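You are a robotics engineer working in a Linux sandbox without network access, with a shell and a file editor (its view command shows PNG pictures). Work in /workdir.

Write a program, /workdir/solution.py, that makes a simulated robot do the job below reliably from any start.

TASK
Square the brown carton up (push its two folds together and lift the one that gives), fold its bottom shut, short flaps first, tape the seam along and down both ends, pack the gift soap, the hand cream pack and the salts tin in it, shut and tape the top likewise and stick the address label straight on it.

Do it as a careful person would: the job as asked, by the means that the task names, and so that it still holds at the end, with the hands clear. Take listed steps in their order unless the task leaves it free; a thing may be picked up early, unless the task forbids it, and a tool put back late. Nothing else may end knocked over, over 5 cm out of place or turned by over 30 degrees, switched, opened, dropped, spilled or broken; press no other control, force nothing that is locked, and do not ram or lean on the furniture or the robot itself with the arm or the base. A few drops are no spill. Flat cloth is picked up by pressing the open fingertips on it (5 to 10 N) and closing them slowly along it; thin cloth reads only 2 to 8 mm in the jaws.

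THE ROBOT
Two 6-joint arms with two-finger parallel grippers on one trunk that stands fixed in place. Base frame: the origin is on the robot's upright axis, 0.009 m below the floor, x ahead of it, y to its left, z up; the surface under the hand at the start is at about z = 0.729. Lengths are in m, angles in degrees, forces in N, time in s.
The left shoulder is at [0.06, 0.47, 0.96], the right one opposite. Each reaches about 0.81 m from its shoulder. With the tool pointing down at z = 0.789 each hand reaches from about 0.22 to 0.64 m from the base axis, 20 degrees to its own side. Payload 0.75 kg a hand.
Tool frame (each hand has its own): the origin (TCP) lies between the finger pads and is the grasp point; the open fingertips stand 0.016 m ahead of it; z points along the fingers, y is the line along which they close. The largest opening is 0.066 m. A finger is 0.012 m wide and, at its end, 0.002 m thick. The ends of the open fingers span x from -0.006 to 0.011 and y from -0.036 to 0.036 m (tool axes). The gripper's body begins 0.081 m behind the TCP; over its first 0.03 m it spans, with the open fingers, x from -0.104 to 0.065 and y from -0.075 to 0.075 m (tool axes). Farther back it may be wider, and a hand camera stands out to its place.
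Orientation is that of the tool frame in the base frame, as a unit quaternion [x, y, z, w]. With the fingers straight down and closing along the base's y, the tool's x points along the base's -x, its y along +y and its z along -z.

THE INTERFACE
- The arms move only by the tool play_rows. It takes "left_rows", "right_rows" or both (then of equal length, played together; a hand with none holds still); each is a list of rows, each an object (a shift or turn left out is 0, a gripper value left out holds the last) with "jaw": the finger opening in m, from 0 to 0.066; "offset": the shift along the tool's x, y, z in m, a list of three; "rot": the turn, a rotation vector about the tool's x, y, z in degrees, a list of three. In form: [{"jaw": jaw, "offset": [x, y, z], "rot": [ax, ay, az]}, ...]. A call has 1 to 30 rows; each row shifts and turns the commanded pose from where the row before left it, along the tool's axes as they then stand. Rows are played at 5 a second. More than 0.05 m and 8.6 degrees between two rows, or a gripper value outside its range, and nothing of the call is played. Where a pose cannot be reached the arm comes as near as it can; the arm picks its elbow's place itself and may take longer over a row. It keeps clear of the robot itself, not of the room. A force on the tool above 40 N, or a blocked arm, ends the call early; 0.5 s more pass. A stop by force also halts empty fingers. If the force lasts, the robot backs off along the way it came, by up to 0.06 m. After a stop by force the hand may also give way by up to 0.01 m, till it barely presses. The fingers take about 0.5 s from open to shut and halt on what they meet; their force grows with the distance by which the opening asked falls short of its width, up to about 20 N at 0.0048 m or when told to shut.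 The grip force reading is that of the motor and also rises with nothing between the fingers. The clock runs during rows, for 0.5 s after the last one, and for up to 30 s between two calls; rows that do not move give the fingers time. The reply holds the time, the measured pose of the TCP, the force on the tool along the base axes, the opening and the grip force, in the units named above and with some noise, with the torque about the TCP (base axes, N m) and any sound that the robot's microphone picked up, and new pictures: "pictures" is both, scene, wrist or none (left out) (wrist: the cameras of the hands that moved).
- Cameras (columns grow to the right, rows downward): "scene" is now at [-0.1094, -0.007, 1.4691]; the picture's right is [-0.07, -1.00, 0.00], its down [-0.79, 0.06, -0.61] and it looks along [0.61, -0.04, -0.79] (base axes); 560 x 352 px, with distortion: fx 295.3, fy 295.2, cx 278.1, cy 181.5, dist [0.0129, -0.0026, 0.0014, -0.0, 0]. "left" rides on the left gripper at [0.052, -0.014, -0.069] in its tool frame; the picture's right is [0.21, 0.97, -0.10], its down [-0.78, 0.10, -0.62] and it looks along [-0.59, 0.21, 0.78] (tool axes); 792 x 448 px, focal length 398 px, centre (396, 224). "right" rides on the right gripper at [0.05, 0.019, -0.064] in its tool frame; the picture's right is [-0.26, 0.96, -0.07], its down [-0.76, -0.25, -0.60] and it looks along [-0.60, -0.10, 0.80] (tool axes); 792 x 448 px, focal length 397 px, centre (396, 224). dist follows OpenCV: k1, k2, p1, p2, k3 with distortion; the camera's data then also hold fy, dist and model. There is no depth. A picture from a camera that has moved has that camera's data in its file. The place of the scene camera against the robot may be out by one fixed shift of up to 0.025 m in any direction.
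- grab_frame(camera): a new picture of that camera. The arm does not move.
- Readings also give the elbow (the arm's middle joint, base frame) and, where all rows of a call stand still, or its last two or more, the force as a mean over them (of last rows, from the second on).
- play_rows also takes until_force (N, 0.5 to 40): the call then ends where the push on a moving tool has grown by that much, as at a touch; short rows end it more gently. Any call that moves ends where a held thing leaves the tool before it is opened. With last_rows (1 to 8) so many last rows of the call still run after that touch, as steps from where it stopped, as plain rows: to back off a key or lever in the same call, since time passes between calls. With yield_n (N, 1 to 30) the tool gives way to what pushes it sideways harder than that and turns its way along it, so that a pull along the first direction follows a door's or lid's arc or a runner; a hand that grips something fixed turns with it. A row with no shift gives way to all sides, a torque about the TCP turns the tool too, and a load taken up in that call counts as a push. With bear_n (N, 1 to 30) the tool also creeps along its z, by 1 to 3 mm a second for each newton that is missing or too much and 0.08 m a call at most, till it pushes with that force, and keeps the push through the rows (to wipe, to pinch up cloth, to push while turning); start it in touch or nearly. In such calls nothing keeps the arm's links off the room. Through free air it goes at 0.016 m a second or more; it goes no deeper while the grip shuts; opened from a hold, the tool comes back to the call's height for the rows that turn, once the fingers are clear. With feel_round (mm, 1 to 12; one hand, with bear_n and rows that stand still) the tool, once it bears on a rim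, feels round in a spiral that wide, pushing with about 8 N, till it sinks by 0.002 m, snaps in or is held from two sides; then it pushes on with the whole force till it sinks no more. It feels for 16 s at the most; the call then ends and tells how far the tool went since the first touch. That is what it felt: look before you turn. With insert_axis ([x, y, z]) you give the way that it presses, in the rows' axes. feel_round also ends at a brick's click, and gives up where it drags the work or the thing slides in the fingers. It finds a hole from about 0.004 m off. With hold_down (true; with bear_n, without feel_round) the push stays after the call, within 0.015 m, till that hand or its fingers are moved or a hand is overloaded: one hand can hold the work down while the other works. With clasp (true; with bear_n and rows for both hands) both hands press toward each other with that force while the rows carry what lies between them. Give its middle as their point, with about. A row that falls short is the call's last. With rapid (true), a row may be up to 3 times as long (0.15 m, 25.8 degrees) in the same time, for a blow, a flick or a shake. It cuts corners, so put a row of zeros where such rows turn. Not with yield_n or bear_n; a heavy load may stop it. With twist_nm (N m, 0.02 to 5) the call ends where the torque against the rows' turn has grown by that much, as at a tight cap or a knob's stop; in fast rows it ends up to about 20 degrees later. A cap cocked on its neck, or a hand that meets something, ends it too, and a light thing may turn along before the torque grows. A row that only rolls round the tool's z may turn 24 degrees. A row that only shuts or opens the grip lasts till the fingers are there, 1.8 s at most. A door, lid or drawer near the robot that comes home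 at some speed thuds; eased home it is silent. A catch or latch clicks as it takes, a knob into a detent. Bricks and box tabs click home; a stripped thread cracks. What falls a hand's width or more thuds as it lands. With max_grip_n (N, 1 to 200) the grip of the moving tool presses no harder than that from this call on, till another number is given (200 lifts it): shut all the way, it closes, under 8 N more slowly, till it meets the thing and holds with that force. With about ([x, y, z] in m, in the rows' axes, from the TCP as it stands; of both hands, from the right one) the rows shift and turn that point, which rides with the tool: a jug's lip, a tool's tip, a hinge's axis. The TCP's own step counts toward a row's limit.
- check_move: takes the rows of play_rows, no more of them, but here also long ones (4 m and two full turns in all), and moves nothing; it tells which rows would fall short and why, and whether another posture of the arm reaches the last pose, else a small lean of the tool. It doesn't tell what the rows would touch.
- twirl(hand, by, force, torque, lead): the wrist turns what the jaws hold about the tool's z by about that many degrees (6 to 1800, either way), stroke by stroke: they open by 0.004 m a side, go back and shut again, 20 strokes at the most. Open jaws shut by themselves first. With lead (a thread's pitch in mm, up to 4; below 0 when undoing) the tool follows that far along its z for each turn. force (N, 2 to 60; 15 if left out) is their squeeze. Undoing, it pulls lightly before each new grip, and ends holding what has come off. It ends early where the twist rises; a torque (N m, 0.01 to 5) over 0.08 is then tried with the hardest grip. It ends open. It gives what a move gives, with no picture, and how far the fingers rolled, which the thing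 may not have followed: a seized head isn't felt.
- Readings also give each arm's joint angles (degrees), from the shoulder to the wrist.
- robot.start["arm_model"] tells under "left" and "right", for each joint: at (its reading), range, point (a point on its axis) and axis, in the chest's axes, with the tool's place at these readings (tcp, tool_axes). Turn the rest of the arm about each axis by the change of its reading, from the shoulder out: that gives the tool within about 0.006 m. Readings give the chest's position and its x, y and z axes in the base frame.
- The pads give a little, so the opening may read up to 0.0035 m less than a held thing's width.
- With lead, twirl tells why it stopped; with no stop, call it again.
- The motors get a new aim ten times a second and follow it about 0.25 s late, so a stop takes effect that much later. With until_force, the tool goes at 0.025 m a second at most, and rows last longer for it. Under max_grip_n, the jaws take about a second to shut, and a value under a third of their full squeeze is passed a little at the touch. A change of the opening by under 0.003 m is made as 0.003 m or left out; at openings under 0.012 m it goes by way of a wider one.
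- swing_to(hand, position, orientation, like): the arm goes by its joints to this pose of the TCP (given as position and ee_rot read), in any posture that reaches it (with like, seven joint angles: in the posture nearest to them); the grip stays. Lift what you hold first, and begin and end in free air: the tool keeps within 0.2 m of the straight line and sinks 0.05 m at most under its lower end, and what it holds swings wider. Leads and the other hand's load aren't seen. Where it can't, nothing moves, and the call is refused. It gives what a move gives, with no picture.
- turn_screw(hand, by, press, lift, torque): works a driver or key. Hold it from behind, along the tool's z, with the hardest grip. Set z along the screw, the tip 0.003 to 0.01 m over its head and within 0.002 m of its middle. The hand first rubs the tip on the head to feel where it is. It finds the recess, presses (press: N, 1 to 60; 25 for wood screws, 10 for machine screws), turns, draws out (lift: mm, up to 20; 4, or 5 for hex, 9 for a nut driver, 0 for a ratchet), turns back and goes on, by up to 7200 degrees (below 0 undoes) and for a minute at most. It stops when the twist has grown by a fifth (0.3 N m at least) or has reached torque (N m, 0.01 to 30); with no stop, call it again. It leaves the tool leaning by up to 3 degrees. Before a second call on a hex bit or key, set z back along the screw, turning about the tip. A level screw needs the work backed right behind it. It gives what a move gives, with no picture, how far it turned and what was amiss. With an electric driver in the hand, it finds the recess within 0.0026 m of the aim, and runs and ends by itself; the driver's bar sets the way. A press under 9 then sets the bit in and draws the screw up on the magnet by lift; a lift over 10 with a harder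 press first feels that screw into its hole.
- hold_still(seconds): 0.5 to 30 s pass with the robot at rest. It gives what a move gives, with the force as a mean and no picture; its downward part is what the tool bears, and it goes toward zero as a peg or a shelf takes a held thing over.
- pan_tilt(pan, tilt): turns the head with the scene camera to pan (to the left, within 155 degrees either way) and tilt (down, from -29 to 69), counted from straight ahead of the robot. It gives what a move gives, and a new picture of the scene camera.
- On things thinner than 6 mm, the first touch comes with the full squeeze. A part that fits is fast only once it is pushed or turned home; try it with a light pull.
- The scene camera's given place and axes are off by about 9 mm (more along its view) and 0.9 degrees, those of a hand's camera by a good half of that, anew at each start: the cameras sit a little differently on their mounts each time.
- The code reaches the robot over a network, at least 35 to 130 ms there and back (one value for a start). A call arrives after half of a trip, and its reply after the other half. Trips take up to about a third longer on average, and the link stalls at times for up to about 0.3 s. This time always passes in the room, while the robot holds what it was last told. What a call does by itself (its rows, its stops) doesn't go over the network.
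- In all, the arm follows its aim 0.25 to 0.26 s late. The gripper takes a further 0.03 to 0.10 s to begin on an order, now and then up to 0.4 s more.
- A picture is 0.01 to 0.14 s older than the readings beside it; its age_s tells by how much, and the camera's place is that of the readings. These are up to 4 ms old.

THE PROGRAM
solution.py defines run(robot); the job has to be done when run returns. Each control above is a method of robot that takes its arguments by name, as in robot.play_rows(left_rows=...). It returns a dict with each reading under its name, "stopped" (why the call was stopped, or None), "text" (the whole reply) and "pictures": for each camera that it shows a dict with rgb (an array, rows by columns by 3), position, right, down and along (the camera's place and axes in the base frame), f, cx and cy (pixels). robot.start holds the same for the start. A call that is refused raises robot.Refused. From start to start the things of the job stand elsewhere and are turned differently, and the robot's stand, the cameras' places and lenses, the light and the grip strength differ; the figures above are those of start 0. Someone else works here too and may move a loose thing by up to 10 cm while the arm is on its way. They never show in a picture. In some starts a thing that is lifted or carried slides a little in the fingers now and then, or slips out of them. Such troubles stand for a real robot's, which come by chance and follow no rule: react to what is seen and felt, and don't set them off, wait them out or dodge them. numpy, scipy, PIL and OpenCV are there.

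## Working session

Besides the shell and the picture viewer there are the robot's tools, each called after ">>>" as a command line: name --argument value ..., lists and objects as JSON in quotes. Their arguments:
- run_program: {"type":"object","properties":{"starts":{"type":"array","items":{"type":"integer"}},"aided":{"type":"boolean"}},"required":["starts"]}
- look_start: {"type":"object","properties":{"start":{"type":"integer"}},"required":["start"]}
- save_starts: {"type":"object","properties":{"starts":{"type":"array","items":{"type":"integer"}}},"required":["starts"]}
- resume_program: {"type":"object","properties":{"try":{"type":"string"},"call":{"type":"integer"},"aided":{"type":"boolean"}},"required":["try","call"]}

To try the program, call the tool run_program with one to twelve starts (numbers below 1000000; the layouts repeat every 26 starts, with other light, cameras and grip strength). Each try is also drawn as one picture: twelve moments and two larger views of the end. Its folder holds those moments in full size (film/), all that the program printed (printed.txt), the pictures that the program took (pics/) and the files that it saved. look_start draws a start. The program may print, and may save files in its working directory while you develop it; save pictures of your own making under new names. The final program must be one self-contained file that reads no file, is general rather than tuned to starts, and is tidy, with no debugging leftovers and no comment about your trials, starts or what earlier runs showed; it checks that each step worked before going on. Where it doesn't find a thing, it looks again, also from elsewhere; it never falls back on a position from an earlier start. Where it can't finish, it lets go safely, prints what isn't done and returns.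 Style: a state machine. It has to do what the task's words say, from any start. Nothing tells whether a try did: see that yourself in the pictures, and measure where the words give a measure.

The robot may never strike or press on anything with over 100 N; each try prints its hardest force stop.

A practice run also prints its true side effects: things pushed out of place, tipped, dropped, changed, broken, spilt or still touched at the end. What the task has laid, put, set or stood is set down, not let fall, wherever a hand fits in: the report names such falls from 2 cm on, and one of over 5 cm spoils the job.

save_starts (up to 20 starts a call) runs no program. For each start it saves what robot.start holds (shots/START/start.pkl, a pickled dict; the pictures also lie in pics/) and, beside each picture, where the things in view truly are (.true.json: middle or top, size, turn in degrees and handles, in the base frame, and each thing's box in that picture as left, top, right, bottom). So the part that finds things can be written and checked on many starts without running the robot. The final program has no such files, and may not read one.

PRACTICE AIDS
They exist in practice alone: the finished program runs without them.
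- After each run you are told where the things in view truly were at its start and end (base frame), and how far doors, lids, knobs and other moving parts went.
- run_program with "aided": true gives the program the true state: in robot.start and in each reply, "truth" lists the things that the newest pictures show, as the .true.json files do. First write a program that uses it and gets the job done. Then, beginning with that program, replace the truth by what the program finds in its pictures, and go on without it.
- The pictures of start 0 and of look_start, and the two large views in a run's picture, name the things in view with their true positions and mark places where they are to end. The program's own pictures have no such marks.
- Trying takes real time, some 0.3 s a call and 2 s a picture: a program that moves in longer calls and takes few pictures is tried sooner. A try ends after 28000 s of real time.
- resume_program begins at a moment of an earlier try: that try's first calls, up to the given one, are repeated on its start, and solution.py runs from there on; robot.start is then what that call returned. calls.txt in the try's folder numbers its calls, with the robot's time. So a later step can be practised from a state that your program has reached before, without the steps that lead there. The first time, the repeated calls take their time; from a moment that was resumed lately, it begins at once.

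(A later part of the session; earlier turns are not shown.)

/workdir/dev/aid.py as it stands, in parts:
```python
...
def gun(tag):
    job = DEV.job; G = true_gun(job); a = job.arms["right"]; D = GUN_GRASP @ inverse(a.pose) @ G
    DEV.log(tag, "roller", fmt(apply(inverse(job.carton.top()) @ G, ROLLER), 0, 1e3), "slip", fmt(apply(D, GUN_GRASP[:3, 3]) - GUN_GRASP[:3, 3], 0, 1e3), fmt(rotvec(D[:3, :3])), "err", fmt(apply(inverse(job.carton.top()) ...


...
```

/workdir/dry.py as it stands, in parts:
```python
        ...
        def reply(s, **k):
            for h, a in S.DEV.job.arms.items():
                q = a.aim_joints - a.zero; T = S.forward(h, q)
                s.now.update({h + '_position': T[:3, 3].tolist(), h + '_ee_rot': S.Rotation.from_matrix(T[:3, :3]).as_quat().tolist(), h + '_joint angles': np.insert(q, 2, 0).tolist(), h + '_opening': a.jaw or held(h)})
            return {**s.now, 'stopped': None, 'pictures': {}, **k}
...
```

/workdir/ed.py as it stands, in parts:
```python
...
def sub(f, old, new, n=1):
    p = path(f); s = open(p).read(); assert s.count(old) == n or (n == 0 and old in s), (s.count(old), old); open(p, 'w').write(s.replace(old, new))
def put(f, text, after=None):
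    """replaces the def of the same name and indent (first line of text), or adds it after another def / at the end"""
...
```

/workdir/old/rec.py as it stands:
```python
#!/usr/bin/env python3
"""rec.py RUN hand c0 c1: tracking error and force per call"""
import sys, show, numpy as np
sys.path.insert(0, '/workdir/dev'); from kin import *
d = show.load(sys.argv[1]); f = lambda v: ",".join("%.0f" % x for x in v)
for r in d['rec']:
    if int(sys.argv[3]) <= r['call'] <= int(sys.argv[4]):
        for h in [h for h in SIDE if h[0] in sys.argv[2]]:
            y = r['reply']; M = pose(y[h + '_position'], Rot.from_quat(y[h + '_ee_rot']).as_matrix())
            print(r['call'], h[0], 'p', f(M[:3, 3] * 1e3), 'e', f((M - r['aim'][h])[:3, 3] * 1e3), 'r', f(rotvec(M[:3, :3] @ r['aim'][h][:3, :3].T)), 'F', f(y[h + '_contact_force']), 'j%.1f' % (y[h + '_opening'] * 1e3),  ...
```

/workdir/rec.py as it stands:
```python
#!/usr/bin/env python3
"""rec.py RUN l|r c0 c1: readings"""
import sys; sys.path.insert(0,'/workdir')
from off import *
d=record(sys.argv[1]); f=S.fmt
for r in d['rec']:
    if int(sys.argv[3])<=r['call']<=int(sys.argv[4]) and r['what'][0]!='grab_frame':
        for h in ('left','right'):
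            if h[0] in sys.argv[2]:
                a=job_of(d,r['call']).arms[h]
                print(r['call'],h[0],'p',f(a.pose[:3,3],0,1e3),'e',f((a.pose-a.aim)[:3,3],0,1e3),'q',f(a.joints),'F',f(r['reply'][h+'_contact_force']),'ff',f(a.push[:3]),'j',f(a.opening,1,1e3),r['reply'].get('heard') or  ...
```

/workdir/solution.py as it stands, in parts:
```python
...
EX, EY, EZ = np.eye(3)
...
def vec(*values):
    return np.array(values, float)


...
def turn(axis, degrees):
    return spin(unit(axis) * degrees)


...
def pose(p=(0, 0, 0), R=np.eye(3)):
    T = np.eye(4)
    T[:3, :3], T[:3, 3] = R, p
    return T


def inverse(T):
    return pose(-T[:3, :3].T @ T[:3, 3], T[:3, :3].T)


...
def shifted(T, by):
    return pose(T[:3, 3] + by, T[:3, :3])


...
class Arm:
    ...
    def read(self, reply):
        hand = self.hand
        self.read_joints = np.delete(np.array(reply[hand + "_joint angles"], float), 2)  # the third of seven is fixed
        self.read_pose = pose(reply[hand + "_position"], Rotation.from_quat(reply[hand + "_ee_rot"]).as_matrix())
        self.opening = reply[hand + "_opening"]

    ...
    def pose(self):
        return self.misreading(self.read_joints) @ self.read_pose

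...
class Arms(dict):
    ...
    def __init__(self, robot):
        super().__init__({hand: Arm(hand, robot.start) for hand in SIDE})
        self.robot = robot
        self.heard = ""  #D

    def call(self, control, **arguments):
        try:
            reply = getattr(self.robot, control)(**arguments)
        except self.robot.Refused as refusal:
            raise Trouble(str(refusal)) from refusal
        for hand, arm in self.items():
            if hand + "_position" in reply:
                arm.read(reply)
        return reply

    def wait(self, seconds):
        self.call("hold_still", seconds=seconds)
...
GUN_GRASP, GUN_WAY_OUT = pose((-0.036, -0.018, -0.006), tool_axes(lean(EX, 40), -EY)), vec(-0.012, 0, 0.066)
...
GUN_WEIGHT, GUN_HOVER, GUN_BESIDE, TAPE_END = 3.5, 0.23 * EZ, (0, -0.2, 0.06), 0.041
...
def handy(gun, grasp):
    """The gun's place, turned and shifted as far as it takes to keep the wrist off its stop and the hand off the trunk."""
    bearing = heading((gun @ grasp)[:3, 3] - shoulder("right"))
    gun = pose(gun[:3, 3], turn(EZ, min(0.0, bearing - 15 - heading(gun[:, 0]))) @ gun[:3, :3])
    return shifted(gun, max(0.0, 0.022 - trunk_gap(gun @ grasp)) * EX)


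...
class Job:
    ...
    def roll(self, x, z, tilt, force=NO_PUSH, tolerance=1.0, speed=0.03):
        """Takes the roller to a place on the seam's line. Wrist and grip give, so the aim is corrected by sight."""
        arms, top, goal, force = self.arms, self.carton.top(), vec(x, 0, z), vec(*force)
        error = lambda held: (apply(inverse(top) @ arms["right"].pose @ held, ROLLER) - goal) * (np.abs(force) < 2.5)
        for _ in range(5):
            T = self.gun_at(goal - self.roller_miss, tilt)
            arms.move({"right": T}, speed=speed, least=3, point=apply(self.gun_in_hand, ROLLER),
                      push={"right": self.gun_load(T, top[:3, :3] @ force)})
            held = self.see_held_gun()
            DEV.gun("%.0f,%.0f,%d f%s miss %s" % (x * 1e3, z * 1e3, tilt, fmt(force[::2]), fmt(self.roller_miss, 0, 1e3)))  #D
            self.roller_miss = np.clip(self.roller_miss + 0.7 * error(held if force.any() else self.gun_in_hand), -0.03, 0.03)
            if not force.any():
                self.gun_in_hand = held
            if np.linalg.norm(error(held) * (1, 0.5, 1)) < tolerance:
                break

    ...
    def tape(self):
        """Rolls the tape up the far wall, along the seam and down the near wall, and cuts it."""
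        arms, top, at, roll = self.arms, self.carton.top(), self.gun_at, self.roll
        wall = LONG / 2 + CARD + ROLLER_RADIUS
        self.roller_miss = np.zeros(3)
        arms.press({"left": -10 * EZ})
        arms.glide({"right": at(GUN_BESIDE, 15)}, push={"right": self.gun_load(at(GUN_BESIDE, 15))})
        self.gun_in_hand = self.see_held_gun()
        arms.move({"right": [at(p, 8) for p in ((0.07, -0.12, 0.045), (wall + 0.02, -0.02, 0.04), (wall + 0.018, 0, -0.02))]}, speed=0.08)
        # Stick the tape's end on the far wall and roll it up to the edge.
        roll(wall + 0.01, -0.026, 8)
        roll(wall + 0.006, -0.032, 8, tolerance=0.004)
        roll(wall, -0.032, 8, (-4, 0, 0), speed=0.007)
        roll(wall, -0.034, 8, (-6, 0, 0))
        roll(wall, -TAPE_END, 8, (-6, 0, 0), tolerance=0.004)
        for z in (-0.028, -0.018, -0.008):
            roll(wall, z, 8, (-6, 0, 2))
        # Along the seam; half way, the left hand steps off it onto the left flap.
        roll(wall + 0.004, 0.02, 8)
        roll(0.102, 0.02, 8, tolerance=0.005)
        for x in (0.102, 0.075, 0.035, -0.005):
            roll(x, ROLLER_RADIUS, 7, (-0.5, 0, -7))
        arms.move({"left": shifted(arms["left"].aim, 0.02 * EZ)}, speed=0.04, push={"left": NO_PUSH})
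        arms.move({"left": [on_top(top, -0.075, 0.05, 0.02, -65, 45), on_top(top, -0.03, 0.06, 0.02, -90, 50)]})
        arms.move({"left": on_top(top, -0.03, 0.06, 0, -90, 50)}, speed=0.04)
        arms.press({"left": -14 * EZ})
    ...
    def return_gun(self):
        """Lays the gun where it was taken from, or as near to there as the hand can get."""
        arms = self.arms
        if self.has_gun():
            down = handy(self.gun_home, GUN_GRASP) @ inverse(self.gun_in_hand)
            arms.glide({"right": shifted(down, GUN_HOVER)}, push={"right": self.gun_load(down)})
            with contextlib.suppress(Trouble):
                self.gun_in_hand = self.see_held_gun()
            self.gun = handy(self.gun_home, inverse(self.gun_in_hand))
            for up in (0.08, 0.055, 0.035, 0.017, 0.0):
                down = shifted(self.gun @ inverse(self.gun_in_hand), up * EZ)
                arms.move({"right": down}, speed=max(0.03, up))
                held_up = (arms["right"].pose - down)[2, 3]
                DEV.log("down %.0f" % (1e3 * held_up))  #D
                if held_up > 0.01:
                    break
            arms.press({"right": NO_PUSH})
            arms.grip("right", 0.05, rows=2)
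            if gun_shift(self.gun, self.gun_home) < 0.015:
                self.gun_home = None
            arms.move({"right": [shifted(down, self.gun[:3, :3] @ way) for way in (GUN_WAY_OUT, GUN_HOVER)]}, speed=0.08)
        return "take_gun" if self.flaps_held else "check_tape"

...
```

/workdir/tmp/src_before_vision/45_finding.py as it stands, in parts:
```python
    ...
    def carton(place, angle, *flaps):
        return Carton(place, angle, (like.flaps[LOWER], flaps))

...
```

View /workdir/tmp/a.png

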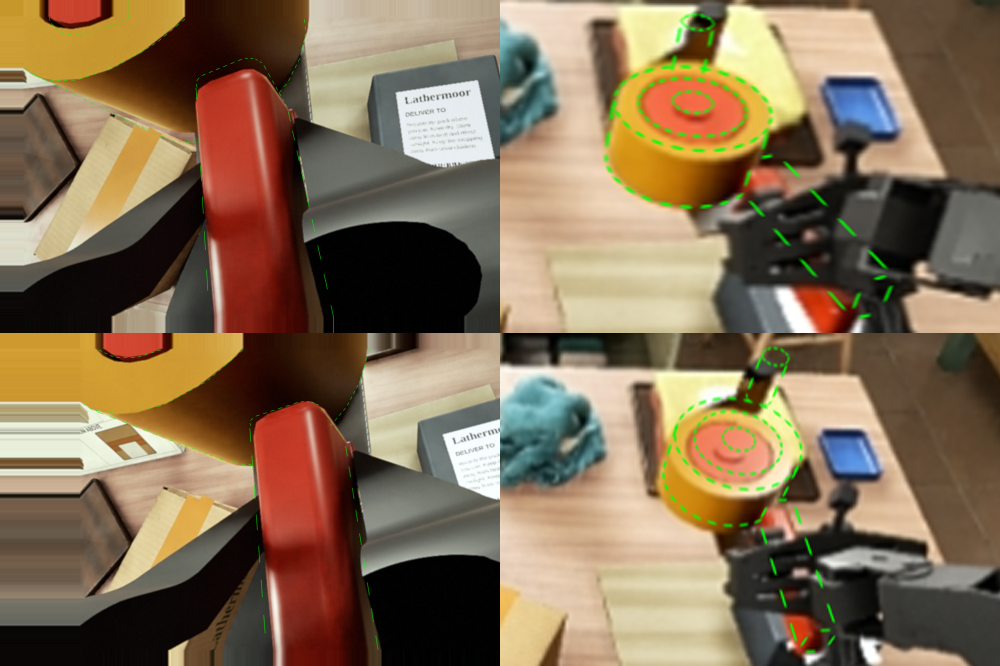

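```bash
cd /workdir && grep -n "heard" src/*.py dev/*.py dry.py | cut -c1-140; ./py - <<'P'
from ed import *
sub(20,'''        self.heard = ""  #D
''','''        self.heard = ""
''')
sub(20,'''                arm.read(reply)
        return reply
''','''                arm.read(reply)
        self.heard += str(reply.get("heard") or "")
        return reply
''')
sub(60,'''        """Takes the roller to a place on the seam's line. Wrist and grip give, so the aim is corrected by sight."""
        arms, top, goal, force = self.arms, self.carton.top(), vec(x, 0, z), vec(*force)
''','''        """Takes the roller to a place on the seam's line. Wrist and grip give, so the aim is corrected by sight."""
        arms, top, goal, force = self.arms, self.carton.top(), vec(x, 0, z), vec(*force) * (1 + 0.1 * self.strips)
''')
sub(60,'''(wall + 0.018, 0, -0.02))]}, speed=0.08)
        # Stick the tape's end on the far wall and roll it up to the edge.
        roll(wall + 0.01, -0.026, 8)
        roll(wall + 0.006, -0.032, 8, tolerance=0.004)
        roll(wall, -0.032, 8, (-4, 0, 0), speed=0.007)
        roll(wall, -0.034, 8, (-6, 0, 0))
        roll(wall, -TAPE_END, 8, (-6, 0, 0), tolerance=0.004)
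        for z in (-0.028, -0.018, -0.008):
            roll(wall, z, 8, (-6, 0, 2))
''','''(wall + 0.018, 0, -0.014))]}, speed=0.08)
        # Rub the tape's end on the far wall till it is heard to pay out; roll it down, then up to the edge.
        roll(wall + 0.01, -0.02, 8)
        roll(wall + 0.006, -0.026, 8, tolerance=0.004)
        arms.heard = ""
        roll(wall, -0.026, 8, (-4, 0, 0), speed=0.007)
        for force, z in zip((6, 6.5, 7, 7.5, 8), itertools.cycle((-0.03, -0.02))):
            roll(wall, z, 8, (-force, 0, 0))
            if "rip" in arms.heard:
                break
        roll(wall, -TAPE_END, 8, (-force, 0, 0), tolerance=0.004)
        for z in (-0.028, -0.018, -0.008):
            roll(wall, z, 8, (-force, 0, 2))
''')
put(60,'''
    def laying_grasp(self):
        """The tool's pose on the gun as it lands. A gun that droops far is left to turn back in the fingers,
        since the gripper's body would meet the table if the hand leant over as much."""
        grasp = inverse(self.gun_in_hand)
        slant = math.degrees(math.acos(-grasp[2, 2]))
        return pose(grasp[:3, 3], turn(EY, max(0.0, slant - 47)) @ grasp[:3, :3])
''',after='tape')
sub(60,'handy(self.gun_home, GUN_GRASP) @ inverse(self.gun_in_hand)','handy(self.gun_home, GUN_GRASP) @ self.laying_grasp()')
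sub(60,'handy(self.gun_home, inverse(self.gun_in_hand))','handy(self.gun_home, self.laying_grasp())')
sub(60,'shifted(self.gun @ inverse(self.gun_in_hand), up * EZ)','shifted(self.gun @ self.laying_grasp(), up * EZ)')
P
./mk.py aid && ./py dry.py | cut -c1-160 | tail -30; ./mk.py -r 91:127 'tape#2' -s take_label aid; grep -n '^RESUME' solution.py | cut -c1-60; sed -n 1,60p mk.py | cut -c1-200
```

```text
src/20_arms.py:178:        self.heard = ""  #D
dev/aid.py:54:    DEV.log(tag, "roller", fmt(apply(inverse(job.carton.top()) @ G, ROLLER), 0, 1e3), "slip", fmt(apply(D, GUN_GRASP[:3, 3]) -
dev/harness.py:9:    if isinstance(o, Arms): return ("@Arms", {h: freeze(a) for h, a in o.items()}, o.heard)
dev/harness.py:20:        job.arms.heard = o[2]
dev/harness.py:65:                    if r.get("heard") and str(r["heard"]).strip("[]', rip"): dev.log("heard", r["heard"])
dry 4 428 None stand_up r platform 6(2)@35;
dry 5 428 None stand_up r platform 3(2)@35;
dry 7 428 None stand_up r platform 7(2)@35;
dry 9 425 None stand_up r platform 6(2)@35;
dry 11 428 None take_good l lim 218:8,22,112,3,57,-170; stand_up r platform 6(2)@35;
dry 12 427 None stand_up r platform 5(2)@35;
dry 15 426 None take_good l lim 202:2,36,103,6,65,-170;
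dry 16 426 None take_good l lim 197:20,21,105,-2,64,170; take_gun r platform 2(3)@96;
dry 17 430 None stand_up r platform 6(2)@35;
dry 20 429 None stand_up r platform 3(2)@35;
dry 22 427 None stand_up r platform 3(2)@35;
dry 23 444 None stand_up r platform 5(2)@35; take_label r platform 2(4)@371; tidy_up r gun -8(1)@438;
dry 24 428 None make_room l lim 7:40,66,39,8,70,24;
resume runs/091_start127 712
2113:RESUME = None
2114:RESUME = pickle.loads(zlib.decompress(base64.b64decode(
#!/usr/bin/env python3
"""mk.py [-r RUN[:start] CALL|STATE] [-f FIRST] [-s STOP,..] [--final] [--dry] extra...: builds solution.py from src/*.py (+ dev/harness.py + dev/extra.py)"""
import sys, pickle, base64, zlib, py_compile, show, glob, argparse, re
ap = argparse.ArgumentParser(); ap.add_argument('-r', nargs=2); ap.add_argument('-f'); ap.add_argument('-s', default=''); ap.add_argument('-o', default='/workdir/solution.py')
ap.add_argument('--final', action='store_true'); ap.add_argument('--dry', action='store_true'); ap.add_argument('extra', nargs='*'); a = ap.parse_args()
s = ''.join(open(f).read() for f in sorted(glob.glob('/workdir/src/*.py')))
if a.final:
    s = ''.join(l for l in s.splitlines(True) if not l.rstrip().endswith('#D'))
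    import wrapl; open('/workdir/tmp/unwrapped.py', 'w').write(s); s = wrapl.wrap_source(s)
else:
    s += open('/workdir/dev/harness.py').read() + 'STOP = %r\nFIRST = %r\nRESUME = None\n' % (a.s.split(','), a.f)
    if a.r:
        d = pickle.load(open(show.rundir(a.r[0]) + '/dev.pkl', 'rb'))
        if a.r[1].isdigit(): call = int(a.r[1])
        else:
            name, _, nth = a.r[1].partition('#')
            call = int(re.findall(r'\[(\d+)\] == %s ' % name, open(show.rundir(a.r[0]) + '/log.txt').read())[int(nth or 0)])
        truth = dict(d['truth0']); reading = {}
        if d['pics'] and d['pics'][0]['call'] <= call: truth.update(d['pics'][0]['truth']); reading.update(d['pics'][0]['reading'])
        for r in d['rec']:
            if r['call'] <= call: truth.update({t['name']: t for t in r['reply'].get('truth') or []}); reading.update(r['reply'])
        if 'left_position' not in reading: reading = dict([r['reply'] for r in d['rec'] if 'left_position' in r['reply']][0])
        reading.pop('truth', 0); reading = {k: v for k, v in reading.items() if not k.startswith(('heard', 'stop')) and 'out of reach' not in k}
        blob = dict(truth=truth, job=d['snaps'][call], call=call, reading=reading)
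        s += 'RESUME = pickle.loads(zlib.decompress(base64.b64decode(%r)))\n' % base64.b64encode(zlib.compress(pickle.dumps(blob)))
        print('resume', show.rundir(a.r[0])[9:], call)
    s += ''.join(open('/workdir/dev/' + f + '.py').read() for f in a.extra)
open(a.o, 'w').write(s); py_compile.compile(a.o, doraise=True)
if a.dry:
    import dry; dry.main(*([a.r[0], call] if a.r else []))
```

```bash
cd /workdir && sed -i 's/; job.arms.heard = ""$//; s/job.arms.heard.replace("rip", "r").replace(", ", "")/job.arms.heard.replace("rip", "r").replace(", ", "")[-9:]/' dev/aid.py && ./mk.py -r 91:127 'tape#1' -s take_label,take_gun
```

```text
resume runs/091_start127 568
```

>>> resume_program --try "runs/091_start127" --call 568 --aided true

```text
start 127: the program ran to its end; ended at 1085 s after 122 calls; force stops 0; side effects: none; picture: runs/092_start127/film.png
truly, at the start (base frame, m): brown carton middle [0.406, 0.01, 0.716], turned -101.0 degrees; gift soap middle [0.476, 0.282, 0.736], turned 121.0 degrees; brown carton inside top [0.362, 0.019, 0.793], turned -101.0 degrees; hand cream pack middle [0.399, 0.272, 0.737], turned -55.0 degrees; salts tin middle [0.318, 0.258, 0.74], turned -94.0 degrees; address label middle [0.353, -0.46, 0.798], turned -99.0 degrees; brown carton back wall middle [0.377, -0.137, 0.725], turned to 178.0 degrees (shut 90.0, open 0.0); brown carton back bottom flap middle [0.29, -0.12, 0.725], turned to 0.0 degrees (shut 90.0, open 0.0); brown carton front bottom flap middle [0.319, 0.027, 0.716], turned to 0.0 degrees (shut 90.0, open 0.0); brown carton back top flap middle [0.465, -0.154, 0.725], turned to 0.0 degrees (shut 90.0, open 0.0); order tray middle [0.401, 0.272, 0.72], turned 83.0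 degrees; brown carton left wall middle [0.413, 0.045, 0.723], turned to 2.0 degrees (shut 90.0, open 0.0); brown carton left bottom flap middle [0.33, 0.061, 0.723], turned to 0.0 degrees (shut 90.0, open 0.0); brown carton front top flap middle [0.493, -0.007, 0.716], turned to 0.0 degrees (shut 90.0, open 0.0); brown carton left top flap middle [0.496, 0.029, 0.723], turned to 0.0 degrees (shut 90.0, open 0.0); red tape gun middle [0.368, -0.315, 0.751], turned -9.0 degrees
truly, at the end (base frame, m): brown carton middle [0.425, 0.061, 0.767], turned -26.0 degrees; address label middle [0.353, -0.46, 0.798], turned -99.0 degrees; red tape gun middle [0.424, -0.312, 0.751], turned -6.0 degrees; label feeder middle [0.379, -0.464, 0.76], turned -99.0 degrees; tape board middle [0.359, -0.39, 0.718], turned -99.0 degrees; order tray middle [0.401, 0.272, 0.72], turned 83.0 degrees; brown carton back top flap middle [0.38, -0.046, 0.817], turned to 90.2 degrees (shut 90.0, open 0.0); brown carton left top flap middle [0.328, 0.024, 0.814], turned to 90.0 degrees (shut 90.0, open 0.0); brown carton back wall middle [0.363, -0.08, 0.767], turned to 92.6 degrees (shut 90.0, open 0.0); brown carton front top flap middle [0.408, 0.026, 0.817], turned to 90.3 degrees (shut 90.0, open 0.0); brown carton left wall middle [0.293, 0.039, 0.767], turned to 87.4 degrees (shut 90.0, open 0.0); brown carton right top flap middle [0.46, -0.043, 0.814], turned to 90.0 degrees (shut 90.0, open 0.0); brown carton right wall middle [0.495, -0.059, 0.767], turned to 87.4 degrees (shut 90.0, open 0.0)
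truly, parts that move: brown carton back wall turns from 90 (shut) to 0 (open) degrees: 178 at the start, 45 to 178 on the way, 92.6 at the end; brown carton back bottom flap turns from 90 (shut) to 0 (open) degrees: 0 at the start, -5 to 90.3 on the way, 90 at the end; brown carton front bottom flap turns from 90 (shut) to 0 (open) degrees: 0 at the start, 0 to 90.3 on the way, 90 at the end; brown carton back top flap turns from 90 (shut) to 0 (open) degrees: 0 at the start, -2.4 to 90.3 on the way, 90.2 at the end; brown carton left wall turns from 90 (shut) to 0 (open) degrees: 2 at the start, 2 to 135 on the way, 87.4 at the end; brown carton left bottom flap turns from 90 (shut) to 0 (open) degrees: 0 at the start, 0 to 146.8 on the way, 89.7 at the end; brown carton front top flap turns from 90 (shut) to 0 (open) degrees: 0 at the start, 0 to 90.3 on the way, 90.3 at the end; brown carton left top flap turns from 90 (shut) to 0 (open) degrees: 0 at the start, 0 to 128.1 on the way, 90 at the end
```

```bash
cd /workdir && ./lg 92 120 | head -20; ./rec.py 92 r 573 620 | cut -c1-120; ./rec.py 92 r 668 690 | cut -c1-120; ./py fw.py 92
```

```text
568 == tape t=962
662 heard snap
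670 == return_gun t=1050
674 down -0
675 down 1
676 down -0
677 down -0
678 down 1
681 == check_tape t=1070
690 bare 0.0000
690 == take_label t=1085
573 r p 533,-78,989 e 1,0,6 q 36,28,71,17,43,-39 F 1,-0,2 ff 0,0,4 j 21.9  
574 r p 527,-74,977 e 2,1,0 q 37,29,73,16,41,-38 F 14,10,-3 ff 0,0,4 j 21.9  
577 r p 522,-74,965 e 2,-0,-6 q 37,29,75,17,40,-39 F 18,14,-4 ff 0,0,4 j 21.9  
580 r p 522,-74,968 e 2,-1,-9 q 37,29,75,17,40,-38 F 4,3,-11 ff 0,0,4 j 21.9  
583 r p 514,-67,970 e -2,2,-8 q 38,28,75,17,41,-37 F 19,10,-6 ff -4,2,4 j 22.2  
586 r p 508,-62,969 e -7,8,-7 q 39,28,75,17,40,-37 F 7,-0,-8 ff -5,3,4 j 22.8  
589 r p 506,-62,976 e -9,8,-10 q 39,28,75,17,42,-37 F 9,2,-14 ff -6,3,4 j 23.1 rip 
592 r p 506,-62,966 e -9,9,-0 q 39,28,77,19,38,-38 F 6,1,1 ff -6,3,4 j 23.1  
595 r p 505,-64,960 e -9,9,0 q 39,28,78,19,38,-39 F 8,3,-1 ff -6,3,4 j 23.1 rip 
598 r p 504,-65,964 e -9,10,-6 q 39,27,78,18,39,-38 F 8,1,-13 ff -6,3,6 j 23.1 rip 
601 r p 505,-64,977 e -8,9,-7 q 39,27,76,17,41,-37 F 8,2,-12 ff -6,3,6 j 23.1  
604 r p 506,-63,990 e -7,9,-7 q 39,27,74,17,43,-35 F 8,1,-12 ff -6,3,6 j 23.1 rip 
607 r p 519,-74,1017 e 1,0,-7 q 37,26,69,14,48,-35 F 3,4,-11 ff 0,0,4 j 21.9  
610 r p 496,-58,1019 e 2,1,-8 q 40,24,72,12,46,-32 F 19,16,-2 ff 0,0,4 j 21.9  
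613 r p 495,-61,1013 e -1,0,-7 q 40,24,73,15,46,-33 F 6,5,4 ff -0,0,-4 j 21.9  
616 r p 477,-49,1013 e 2,-1,-7 q 42,23,75,12,44,-30 F 15,12,3 ff -0,0,-4 j 21.9 rip 
619 r p 439,-29,1013 e 1,-1,-7 q 48,21,79,8,42,-22 F 12,14,2 ff -0,0,-4 j 21.9 rip, rip 
668 r p 128,-30,1016 e 3,1,-1 q 103,10,104,-63,70,46 F -2,15,-7 ff 0,-0,4 j 23.4  
669 r p 127,-30,1016 e 2,0,-1 q 103,10,104,-63,71,46 F -3,15,-7 ff 0,-0,4 j 23.4  
670 r p 295,-182,1060 e 2,-1,-1 q 57,-22,123,-19,38,-7 F 2,4,-10 ff 0,-0,4 j 23.4  
671 r p 367,-330,972 e 2,1,-1 q 43,-19,139,-59,38,-95 F -2,-1,1 ff 0,0,4 j 22.8  
674 r p 374,-335,825 e 1,-2,-0 q 40,11,149,-119,35,-21 F 2,1,2 ff 0,0,4 j 22.8  
675 r p 374,-334,802 e 0,-2,1 q 40,17,148,-126,37,-13 F -5,-4,4 ff 0,0,4 j 22.8  
676 r p 374,-333,780 e 0,-1,-0 q 40,23,148,-132,41,-6 F -4,-3,5 ff 0,0,4 j 22.8  
677 r p 374,-333,762 e 1,-1,-0 q 40,28,147,-135,43,-2 F -3,-2,5 ff 0,0,4 j 22.8  
678 r p 376,-332,746 e 2,-0,1 q 40,32,146,-137,46,2 F -5,-3,7 ff 0,0,4 j 22.5  
679 r p 376,-332,745 e 2,0,0 q 41,33,145,-136,46,1 F -1,-1,5 ff 0,0,0 j 22.5  
680 r p 376,-332,745 e 2,0,0 q 41,33,145,-136,46,1 F 1,0,-3 ff 0,0,0 j 50.4  
681 r p 374,-332,974 e 1,0,-1 q 40,-18,139,-58,36,-93 F 2,2,-8 ff 0,0,0 j 50.4  
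682 r p 307,-297,1024 e 0,-0,-2 q 31,-11,109,5,81,-45 F -8,-4,-4 ff 0,0,0 j 66.0  
688 r p 526,-209,920 e -0,0,5 q 25,43,51,12,91,-103 F -19,-9,-2 ff 0,0,0 j 66.0  
690 r p 308,-298,1026 e 1,-1,-0 q 31,-11,109,5,81,-45 F 10,5,4 ff 0,0,0 j 66.0  
092:127 568 ['0.0000'] 0:6,-30 4:1,-27 6:1,-30 7:-3,-22r 7:-3,-32 7:-3,-38r 7:-3,-32r
```

```bash
cd /workdir && ./mk.py && echo ok
```

```text
ok
```

>>> run_program --starts '[128,129,130,131,132,133,134,135,136,137,138,139]'

```text
start 128: the program ran to its end; ended at 1123 s after 746 calls; force stops 0; side effects: none; picture: runs/093_start128/film.png
truly, at the start (base frame, m): brown carton middle [0.5, 0.025, 0.722], turned -103.0 degrees; gift soap middle [0.386, 0.313, 0.741], turned 54.0 degrees; brown carton inside top [0.456, 0.035, 0.799], turned -103.0 degrees; hand cream pack middle [0.46, 0.309, 0.742], turned 59.0 degrees; salts tin middle [0.522, 0.254, 0.748], turned 169.0 degrees; address label middle [0.449, -0.477, 0.803], turned -96.0 degrees; order tray middle [0.468, 0.293, 0.726], turned -106.0 degrees; brown carton left bottom flap middle [0.425, 0.078, 0.728], turned to 0.0 degrees (shut 90.0, open 0.0); brown carton back bottom flap middle [0.38, -0.102, 0.731], turned to 0.0 degrees (shut 90.0, open 0.0); brown carton front bottom flap middle [0.413, 0.044, 0.722], turned to 0.0 degrees (shut 90.0, open 0.0); brown carton left wall middle [0.508, 0.059, 0.728], turned to 2.0 degrees (shut 90.0, open 0.0); brown carton back wall middle [0.467, -0.121, 0.731], turned to 178.0 degrees (shut 90.0, open 0.0); brown carton left top flap middle [0.59, 0.04, 0.728], turned to 0.0 degrees (shut 90.0, open 0.0); brown carton back top flap middle [0.553, -0.141, 0.731], turned to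 0.0 degrees (shut 90.0, open 0.0); brown carton front top flap middle [0.586, 0.005, 0.722], turned to 0.0 degrees (shut 90.0, open 0.0); red tape gun middle [0.458, -0.332, 0.757], turned -6.0 degrees
truly, at the end (base frame, m): brown carton middle [0.428, 0.053, 0.773], turned -28.0 degrees; address label middle [0.389, -0.047, 0.825], turned -117.0 degrees; brown carton back top flap middle [0.38, -0.052, 0.823], turned to 90.2 degrees (shut 90.0, open 0.0); brown carton left top flap middle [0.331, 0.019, 0.819], turned to 89.9 degrees (shut 90.0, open 0.0); red tape gun middle [0.463, -0.329, 0.757], turned 0.0 degrees; brown carton back wall middle [0.362, -0.086, 0.772], turned to 92.5 degrees (shut 90.0, open 0.0); brown carton front top flap middle [0.41, 0.019, 0.823], turned to 90.2 degrees (shut 90.0, open 0.0); order tray middle [0.468, 0.293, 0.726], turned -106.0 degrees; brown carton left wall middle [0.296, 0.035, 0.773], turned to 87.5 degrees (shut 90.0, open 0.0); brown carton right top flap middle [0.46, -0.052, 0.819], turned to 89.9 degrees (shut 90.0, open 0.0); tape board middle [0.452, -0.407, 0.724], turned -96.0 degrees; label feeder middle [0.475, -0.48, 0.766], turned -96.0 degrees; brown carton right wall middle [0.494, -0.069, 0.773], turned to 87.5 degrees (shut 90.0, open 0.0)
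truly, parts that move: brown carton left bottom flap turns from 90 (shut) to 0 (open) degrees: 0 at the start, 0 to 143.5 on the way, 89.8 at the end; brown carton back bottom flap turns from 90 (shut) to 0 (open) degrees: 0 at the start, -5.2 to 90.3 on the way, 90 at the end; brown carton front bottom flap turns from 90 (shut) to 0 (open) degrees: 0 at the start, 0 to 90.3 on the way, 90 at the end; brown carton left wall turns from 90 (shut) to 0 (open) degrees: 2 at the start, 2 to 135 on the way, 87.5 at the end; brown carton back wall turns from 90 (shut) to 0 (open) degrees: 178 at the start, 45 to 178 on the way, 92.5 at the end; brown carton left top flap turns from 90 (shut) to 0 (open) degrees: 0 at the start, 0 to 126.9 on the way, 89.9 at the end; brown carton back top flap turns from 90 (shut) to 0 (open) degrees: 0 at the start, -2 to 90.3 on the way, 90.2 at the end; brown carton front top flap turns from 90 (shut) to 0 (open) degrees: 0 at the start, -0.4 to 90.3 on the way, 90.2 at the end

start 129: the program ran to its end; ended at 1278 s after 816 calls; force stops 0; side effects: none; picture: runs/093_start129/film.png
truly, at the start (base frame, m): gift soap middle [0.394, 0.291, 0.744], turned 26.0 degrees; brown carton inside top [0.372, 0.065, 0.801], turned -91.0 degrees; hand cream pack middle [0.47, 0.323, 0.744], turned -69.0 degrees; salts tin middle [0.526, 0.349, 0.748], turned 30.0 degrees; address label middle [0.435, -0.448, 0.805], turned -97.0 degrees; brown carton back bottom flap middle [0.326, -0.084, 0.733], turned to 0.0 degrees (shut 90.0, open 0.0); brown carton back wall middle [0.415, -0.086, 0.733], turned to 178.0 degrees (shut 90.0, open 0.0); brown carton front bottom flap middle [0.328, 0.066, 0.724], turned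 to 0.0 degrees (shut 90.0, open 0.0); brown carton back top flap middle [0.504, -0.087, 0.733], turned to 0.0 degrees (shut 90.0, open 0.0); brown carton left bottom flap middle [0.333, 0.101, 0.73], turned to 0.0 degrees (shut 90.0, open 0.0); brown carton left wall middle [0.418, 0.099, 0.73], turned to 2.0 degrees (shut 90.0, open 0.0); order tray middle [0.468, 0.322, 0.728], turned -72.0 degrees; brown carton front top flap middle [0.506, 0.063, 0.724], turned to 0.0 degrees (shut 90.0, open 0.0); brown carton left top flap middle [0.502, 0.098, 0.73], turned to 0.0 degrees (shut 90.0, open 0.0); red tape gun middle [0.446, -0.303, 0.759], turned -7.0 degrees; carton leaflet middle [0.765, 0.299, 0.855], turned -93.0 degrees
truly, at the end (base frame, m): brown carton middle [0.415, 0.058, 0.775], turned -25.0 degrees; address label middle [0.378, -0.04, 0.827], turned -114.0 degrees; red tape gun middle [0.45, -0.308, 0.759], turned -4.0 degrees; brown carton back top flap middle [0.372, -0.049, 0.825], turned to 90.2 degrees (shut 90.0, open 0.0); brown carton left top flap middle [0.319, 0.019, 0.821], turned to 89.9 degrees (shut 90.0, open 0.0); brown carton back wall middle [0.356, -0.084, 0.774], turned to 92.6 degrees (shut 90.0, open 0.0); brown carton front top flap middle [0.399, 0.023, 0.825], turned to 90.2 degrees (shut 90.0, open 0.0); tape board middle [0.439, -0.377, 0.726], turned -97.0 degrees; label feeder middle [0.461, -0.451, 0.768], turned -97.0 degrees; order tray middle [0.467, 0.322, 0.728], turned -72.0 degrees; brown carton left wall middle [0.284, 0.034, 0.775], turned to 87.4 degrees (shut 90.0, open 0.0); brown carton right top flap middle [0.452, -0.045, 0.821], turned to 89.9 degrees (shut 90.0, open 0.0); brown carton right wall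 middle [0.487, -0.06, 0.775], turned to 87.4 degrees (shut 90.0, open 0.0)
truly, parts that move: brown carton back bottom flap turns from 90 (shut) to 0 (open) degrees: 0 at the start, -5.6 to 90.3 on the way, 90 at the end; brown carton back wall turns from 90 (shut) to 0 (open) degrees: 178 at the start, 45 to 178 on the way, 92.6 at the end; brown carton front bottom flap turns from 90 (shut) to 0 (open) degrees: 0 at the start, 0 to 90.3 on the way, 90 at the end; brown carton back top flap turns from 90 (shut) to 0 (open) degrees: 0 at the start, -2.8 to 90.3 on the way, 90.2 at the end; brown carton left bottom flap turns from 90 (shut) to 0 (open) degrees: 0 at the start, 0 to 146 on the way, 89.8 at the end; brown carton left wall turns from 90 (shut) to 0 (open) degrees: 2 at the start, 2 to 135 on the way, 87.4 at the end; brown carton front top flap turns from 90 (shut) to 0 (open) degrees: 0 at the start, 0 to 90.3 on the way, 90.2 at the end; brown carton left top flap turns from 90 (shut) to 0 (open) degrees: 0 at the start, 0 to 125.9 on the way, 89.9 at the end
take_good: stopped in row 6 (left hand): the held thing left the tool; the commanded pose is now the measured one
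take_good: stopped in row 6 (left hand): the held thing left the tool; the commanded pose is now the measured one

start 130: the program ran to its end; ended at 1285 s after 829 calls; force stops 0; side effects: none; picture: runs/093_start130/film.png
truly, at the start (base frame, m): brown carton middle [0.458, 0.033, 0.73], turned -91.0 degrees; gift soap middle [0.401, 0.359, 0.749], turned 91.0 degrees; brown carton inside top [0.413, 0.034, 0.807], turned -91.0 degrees; hand cream pack middle [0.465, 0.311, 0.751], turned 53.0 degrees; salts tin middle [0.511, 0.267, 0.757], turned 169.0 degrees; address label middle [0.424, -0.449, 0.812], turned -96.0 degrees; brown carton back bottom flap middle [0.367, -0.115, 0.74], turned to 0.0 degrees (shut 90.0, open 0.0); order tray middle [0.467, 0.329, 0.735], turned -131.0 degrees; brown carton front bottom flap middle [0.369, 0.035, 0.73], turned to 0.0 degrees (shut 90.0, open 0.0); brown carton left bottom flap middle [0.374, 0.07, 0.737], turned to 0.0 degrees (shut 90.0, open 0.0); brown carton left wall middle [0.459, 0.068, 0.737], turned to 2.0 degrees (shut 90.0, open 0.0); brown carton back wall middle [0.456, -0.117, 0.74], turned to 178.0 degrees (shut 90.0, open 0.0); brown carton left top flap middle [0.544, 0.067, 0.737], turned to 0.0 degrees (shut 90.0, open 0.0); brown carton front top flap middle [0.547, 0.032, 0.73], turned to 0.0 degrees (shut 90.0, open 0.0); brown carton back top flap middle [0.544, -0.118, 0.74], turned to 0.0 degrees (shut 90.0, open 0.0); red tape gun middle [0.432, -0.304, 0.766], turned -6.0 degrees
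truly, at the end (base frame, m): brown carton middle [0.422, 0.056, 0.781], turned -24.0 degrees; address label middle [0.392, -0.048, 0.834], turned -113.0 degrees; red tape gun middle [0.435, -0.301, 0.766], turned -2.0 degrees; brown carton left top flap middle [0.327, 0.016, 0.828], turned to 89.9 degrees (shut 90.0, open 0.0); brown carton front top flap middle [0.406, 0.021, 0.832], turned to 90.2 degrees (shut 90.0, open 0.0); brown carton back top flap middle [0.381, -0.052, 0.832], turned to 90.2 degrees (shut 90.0, open 0.0); label feeder middle [0.45, -0.452, 0.774], turned -96.0 degrees; tape board middle [0.426, -0.379, 0.733], turned -96.0 degrees; brown carton back wall middle [0.365, -0.086, 0.781], turned to 92.6 degrees (shut 90.0, open 0.0); brown carton left wall middle [0.292, 0.031, 0.781], turned to 87.4 degrees (shut 90.0, open 0.0); order tray middle [0.467, 0.329, 0.735], turned -131.0 degrees; brown carton right top flap middle [0.46, -0.047, 0.828], turned to 89.9 degrees (shut 90.0, open 0.0); brown carton right wall middle [0.496, -0.061, 0.781], turned to 87.4 degrees (shut 90.0, open 0.0)
truly, parts that move: brown carton back bottom flap turns from 90 (shut) to 0 (open) degrees: 0 at the start, -6.8 to 90.3 on the way, 90 at the end; brown carton front bottom flap turns from 90 (shut) to 0 (open) degrees: 0 at the start, 0 to 90.3 on the way, 90 at the end; brown carton left bottom flap turns from 90 (shut) to 0 (open) degrees: 0 at the start, 0 to 144.4 on the way, 89.8 at the end; brown carton left wall turns from 90 (shut) to 0 (open) degrees: 2 at the start, 2 to 135 on the way, 87.4 at the end; brown carton back wall turns from 90 (shut) to 0 (open) degrees: 178 at the start, 45 to 178 on the way, 92.6 at the end; brown carton left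 top flap turns from 90 (shut) to 0 (open) degrees: 0 at the start, 0 to 125.2 on the way, 89.9 at the end; brown carton front top flap turns from 90 (shut) to 0 (open) degrees: 0 at the start, -1.6 to 90.3 on the way, 90.2 at the end; brown carton back top flap turns from 90 (shut) to 0 (open) degrees: 0 at the start, -1.8 to 90.3 on the way, 90.2 at the end
put_good: stopped in row 11 (left hand): the held thing left the tool; the commanded pose is now the measured one
take_gun: stopped in row 4 (right hand): the held thing left the tool; the commanded pose is now the measured one

start 131: the program ran to its end; ended at 1161 s after 753 calls; force stops 0; side effects: none; picture: runs/093_start131/film.png
truly, at the start (base frame, m): brown carton middle [0.419, 0.038, 0.722], turned -95.0 degrees; gift soap middle [0.273, 0.364, 0.741], turned 58.0 degrees; brown carton inside top [0.375, 0.042, 0.799], turned -95.0 degrees; hand cream pack middle [0.344, 0.342, 0.744], turned -108.0 degrees; salts tin middle [0.418, 0.321, 0.748], turned 140.0 degrees; address label middle [0.447, -0.451, 0.804], turned -88.0 degrees; order tray middle [0.355, 0.344, 0.726], turned -114.0 degrees; brown carton back bottom flap middle [0.319, -0.104, 0.731], turned to 0.0 degrees (shut 90.0, open 0.0); brown carton left wall middle [0.422, 0.073, 0.729], turned to 2.0 degrees (shut 90.0, open 0.0); brown carton left bottom flap middle [0.338, 0.08, 0.729], turned to 0.0 degrees (shut 90.0, open 0.0); brown carton left top flap middle [0.507, 0.067, 0.729], turned to 0.0 degrees (shut 90.0, open 0.0); brown carton back wall middle [0.407, -0.111, 0.731], turned to 178.0 degrees (shut 90.0, open 0.0); carton leaflet middle [0.697, 0.324, 0.853], turned -83.0 degrees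; brown carton front bottom flap middle [0.331, 0.045, 0.722], turned to 0.0 degrees (shut 90.0, open 0.0); brown carton front top flap middle [0.508, 0.031, 0.722], turned to 0.0 degrees (shut 90.0, open 0.0); brown carton back top flap middle [0.496, -0.118, 0.731], turned to 0.0 degrees (shut 90.0, open 0.0)
truly, at the end (base frame, m): brown carton middle [0.425, 0.059, 0.773], turned -25.0 degrees; address label middle [0.386, -0.042, 0.825], turned -119.0 degrees; red tape gun middle [0.44, -0.307, 0.757], turned 5.0 degrees; order tray middle [0.355, 0.344, 0.726], turned -114.0 degrees; brown carton left top flap middle [0.328, 0.021, 0.82], turned to 89.9 degrees (shut 90.0, open 0.0); brown carton back top flap middle [0.38, -0.048, 0.823], turned to 90.2 degrees (shut 90.0, open 0.0); brown carton front top flap middle [0.408, 0.024, 0.823], turned to 90.2 degrees (shut 90.0, open 0.0); brown carton back wall middle [0.364, -0.082, 0.773], turned to 92.3 degrees (shut 90.0, open 0.0); tape board middle [0.44, -0.381, 0.724], turned -88.0 degrees; label feeder middle [0.473, -0.45, 0.766], turned -88.0 degrees; brown carton left wall middle [0.293, 0.036, 0.773], turned to 87.7 degrees (shut 90.0, open 0.0); brown carton right top flap middle [0.46, -0.045, 0.82], turned to 89.9 degrees (shut 90.0, open 0.0); brown carton right wall middle [0.495, -0.06, 0.773], turned to 87.7 degrees (shut 90.0, open 0.0); brown carton back bottom flap middle [0.38, -0.048, 0.722], turned to 90.0 degrees (shut 90.0, open 0.0); carton leaflet middle [0.697, 0.324, 0.853], turned -83.0 degrees
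truly, parts that move: brown carton back bottom flap turns from 90 (shut) to 0 (open) degrees: 0 at the start, -6.4 to 90.3 on the way, 90 at the end; brown carton left wall turns from 90 (shut) to 0 (open) degrees: 2 at the start, 2 to 135 on the way, 87.7 at the end; brown carton left bottom flap turns from 90 (shut) to 0 (open) degrees: 0 at the start, 0 to 147.5 on the way, 89.8 at the end; brown carton left top flap turns from 90 (shut) to 0 (open) degrees: 0 at the start, 0 to 126.1 on the way, 89.9 at the end; brown carton back wall turns from 90 (shut) to 0 (open) degrees: 178 at the start, 45 to 178 on the way, 92.3 at the end; brown carton front bottom flap turns from 90 (shut) to 0 (open) degrees: 0 at the start, 0 to 90.3 on the way, 90 at the end; brown carton front top flap turns from 90 (shut) to 0 (open) degrees: 0 at the start, 0 to 90.3 on the way, 90.2 at the end; brown carton back top flap turns from 90 (shut) to 0 (open) degrees: 0 at the start, -3.5 to 90.3 on the way, 90.2 at the end

start 132: the program ran to its end; ended at 1154 s after 764 calls; force stops 0; side effects: none; picture: runs/093_start132/film.png
truly, at the start (base frame, m): brown carton middle [0.437, 0.075, 0.727], turned -108.0 degrees; gift soap middle [0.531, 0.278, 0.745], turned 168.0 degrees; brown carton inside top [0.395, 0.089, 0.803], turned -108.0 degrees; hand cream pack middle [0.46, 0.292, 0.745], turned -97.0 degrees; salts tin middle [0.393, 0.302, 0.751], turned -108.0 degrees; address label middle [0.436, -0.504, 0.808], turned -89.0 degrees; brown carton back bottom flap middle [0.306, -0.04, 0.736], turned to 0.0 degrees (shut 90.0, open 0.0); order tray middle [0.457, 0.289, 0.731], turned 81.0 degrees; brown carton left bottom flap middle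 [0.368, 0.135, 0.733], turned to 0.0 degrees (shut 90.0, open 0.0); brown carton back wall middle [0.391, -0.067, 0.736], turned to 178.0 degrees (shut 90.0, open 0.0); brown carton front bottom flap middle [0.353, 0.103, 0.727], turned to 0.0 degrees (shut 90.0, open 0.0); brown carton left wall middle [0.448, 0.109, 0.733], turned to 2.0 degrees (shut 90.0, open 0.0); brown carton back top flap middle [0.475, -0.095, 0.736], turned to 0.0 degrees (shut 90.0, open 0.0); brown carton left top flap middle [0.529, 0.082, 0.733], turned to 0.0 degrees (shut 90.0, open 0.0); brown carton front top flap middle [0.522, 0.048, 0.727], turned to 0.0 degrees (shut 90.0, open 0.0); carton leaflet middle [0.73, 0.271, 0.857], turned -92.0 degrees
truly, at the end (base frame, m): brown carton middle [0.423, 0.062, 0.777], turned -25.0 degrees; address label middle [0.394, -0.044, 0.83], turned -114.0 degrees; brown carton left top flap middle [0.328, 0.023, 0.824], turned to 89.9 degrees (shut 90.0, open 0.0); red tape gun middle [0.431, -0.356, 0.762], turned 4.0 degrees; brown carton front top flap middle [0.407, 0.027, 0.828], turned to 90.2 degrees (shut 90.0, open 0.0); order tray middle [0.457, 0.289, 0.731], turned 81.0 degrees; brown carton back top flap middle [0.381, -0.046, 0.828], turned to 90.2 degrees (shut 90.0, open 0.0); brown carton left wall middle [0.292, 0.037, 0.777], turned to 87.4 degrees (shut 90.0, open 0.0); brown carton back wall middle [0.365, -0.08, 0.777], turned to 92.6 degrees (shut 90.0, open 0.0); tape board middle [0.431, -0.434, 0.729], turned -89.0 degrees; brown carton right top flap middle [0.46, -0.042, 0.824], turned to 89.9 degrees (shut 90.0, open 0.0); label feeder middle [0.462, -0.503, 0.77], turned -89.0 degrees; brown carton right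 wall middle [0.495, -0.056, 0.777], turned to 87.4 degrees (shut 90.0, open 0.0); brown carton back bottom flap middle [0.381, -0.046, 0.727], turned to 90.0 degrees (shut 90.0, open 0.0)
truly, parts that move: brown carton back bottom flap turns from 90 (shut) to 0 (open) degrees: 0 at the start, -4.2 to 90.3 on the way, 90 at the end; brown carton left bottom flap turns from 90 (shut) to 0 (open) degrees: 0 at the start, 0 to 145.3 on the way, 89.8 at the end; brown carton back wall turns from 90 (shut) to 0 (open) degrees: 178 at the start, 45 to 178 on the way, 92.6 at the end; brown carton front bottom flap turns from 90 (shut) to 0 (open) degrees: 0 at the start, 0 to 90.3 on the way, 90 at the end; brown carton left wall turns from 90 (shut) to 0 (open) degrees: 2 at the start, 2 to 135 on the way, 87.4 at the end; brown carton back top flap turns from 90 (shut) to 0 (open) degrees: 0 at the start, -3 to 90.3 on the way, 90.2 at the end; brown carton left top flap turns from 90 (shut) to 0 (open) degrees: 0 at the start, 0 to 129 on the way, 89.9 at the end; brown carton front top flap turns from 90 (shut) to 0 (open) degrees: 0 at the start, 0 to 90.3 on the way, 90.2 at the end

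start 133: the program ran to its end; ended at 1150 s after 750 calls; force stops 0; side effects: none; picture: runs/093_start133/film.png
truly, at the start (base frame, m): gift soap middle [0.499, 0.449, 0.744], turned -167.0 degrees; brown carton inside top [0.357, 0.077, 0.803], turned -79.0 degrees; hand cream pack middle [0.502, 0.371, 0.746], turned -11.0 degrees; salts tin middle [0.494, 0.311, 0.751], turned 159.0 degrees; address label middle [0.438, -0.412, 0.808], turned -84.0 degrees; brown carton back bottom flap middle [0.341, -0.079, 0.735], turned to 0.0 degrees (shut 90.0, open 0.0); brown carton back wall middle [0.429, -0.062, 0.735], turned to 178.0 degrees (shut 90.0, open 0.0); brown carton front bottom flap middle [0.313, 0.068, 0.726], turned to 0.0 degrees (shut 90.0, open 0.0); brown carton left bottom flap middle [0.31, 0.104, 0.733], turned to 0.0 degrees (shut 90.0, open 0.0); brown carton left wall middle [0.394, 0.12, 0.733], turned to 2.0 degrees (shut 90.0, open 0.0); order tray middle [0.502, 0.373, 0.73], turned 172.0 degrees; brown carton back top flap middle [0.516, -0.045, 0.735], turned to 0.0 degrees (shut 90.0, open 0.0); brown carton front top flap middle [0.488, 0.102, 0.726], turned to 0.0 degrees (shut 90.0, open 0.0); brown carton left top flap middle [0.477, 0.136, 0.733], turned to 0.0 degrees (shut 90.0, open 0.0); red tape gun middle [0.416, -0.268, 0.761], turned 6.0 degrees; carton leaflet middle [0.711, 0.366, 0.857], turned -90.0 degrees
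truly, at the end (base frame, m): brown carton middle [0.423, 0.054, 0.777], turned -27.0 degrees; address label middle [0.385, -0.048, 0.829], turned -115.0 degrees; red tape gun middle [0.414, -0.263, 0.761], turned 13.0 degrees; brown carton left top flap middle [0.326, 0.018, 0.824], turned to 89.9 degrees (shut 90.0, open 0.0); label feeder middle [0.464, -0.409, 0.77], turned -84.0 degrees; brown carton front top flap middle [0.406, 0.019, 0.827], turned to 90.2 degrees (shut 90.0, open 0.0); brown carton back top flap middle [0.377, -0.053, 0.827], turned to 90.2 degrees (shut 90.0, open 0.0); tape board middle [0.426, -0.343, 0.728], turned -84.0 degrees; brown carton back wall middle [0.36, -0.087, 0.777], turned to 92.6 degrees (shut 90.0, open 0.0); brown carton left wall middle [0.291, 0.033, 0.777], turned to 87.4 degrees (shut 90.0, open 0.0); brown carton right top flap middle [0.457, -0.051, 0.824], turned to 89.9 degrees (shut 90.0, open 0.0); order tray middle [0.502, 0.373, 0.73], turned 172.0 degrees; brown carton right wall middle [0.491, -0.067, 0.777], turned to 87.4 degrees (shut 90.0, open 0.0); brown carton back bottom flap middle [0.377, -0.053, 0.726], turned to 90.0 degrees (shut 90.0, open 0.0)
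truly, parts that move: brown carton back bottom flap turns from 90 (shut) to 0 (open) degrees: 0 at the start, -5.6 to 90.3 on the way, 90 at the end; brown carton back wall turns from 90 (shut) to 0 (open) degrees: 178 at the start, 45 to 178 on the way, 92.6 at the end; brown carton front bottom flap turns from 90 (shut) to 0 (open) degrees: 0 at the start, 0 to 90.3 on the way, 90 at the end; brown carton left bottom flap turns from 90 (shut) to 0 (open) degrees: 0 at the start, 0 to 145.9 on the way, 89.8 at the end; brown carton left wall turns from 90 (shut) to 0 (open) degrees: 2 at the start, 2 to 135 on the way, 87.4 at the end; brown carton back top flap turns from 90 (shut) to 0 (open) degrees: 0 at the start, -1 to 90.3 on the way, 90.2 at the end; brown carton front top flap turns from 90 (shut) to 0 (open) degrees: 0 at the start, 0 to 90.3 on the way, 90.2 at the end; brown carton left top flap turns from 90 (shut) to 0 (open) degrees: 0 at the start, 0 to 127.6 on the way, 89.9 at the end

start 134: the program ran to its end; ended at 1142 s after 746 calls; force stops 0; side effects: none; picture: runs/093_start134/film.png
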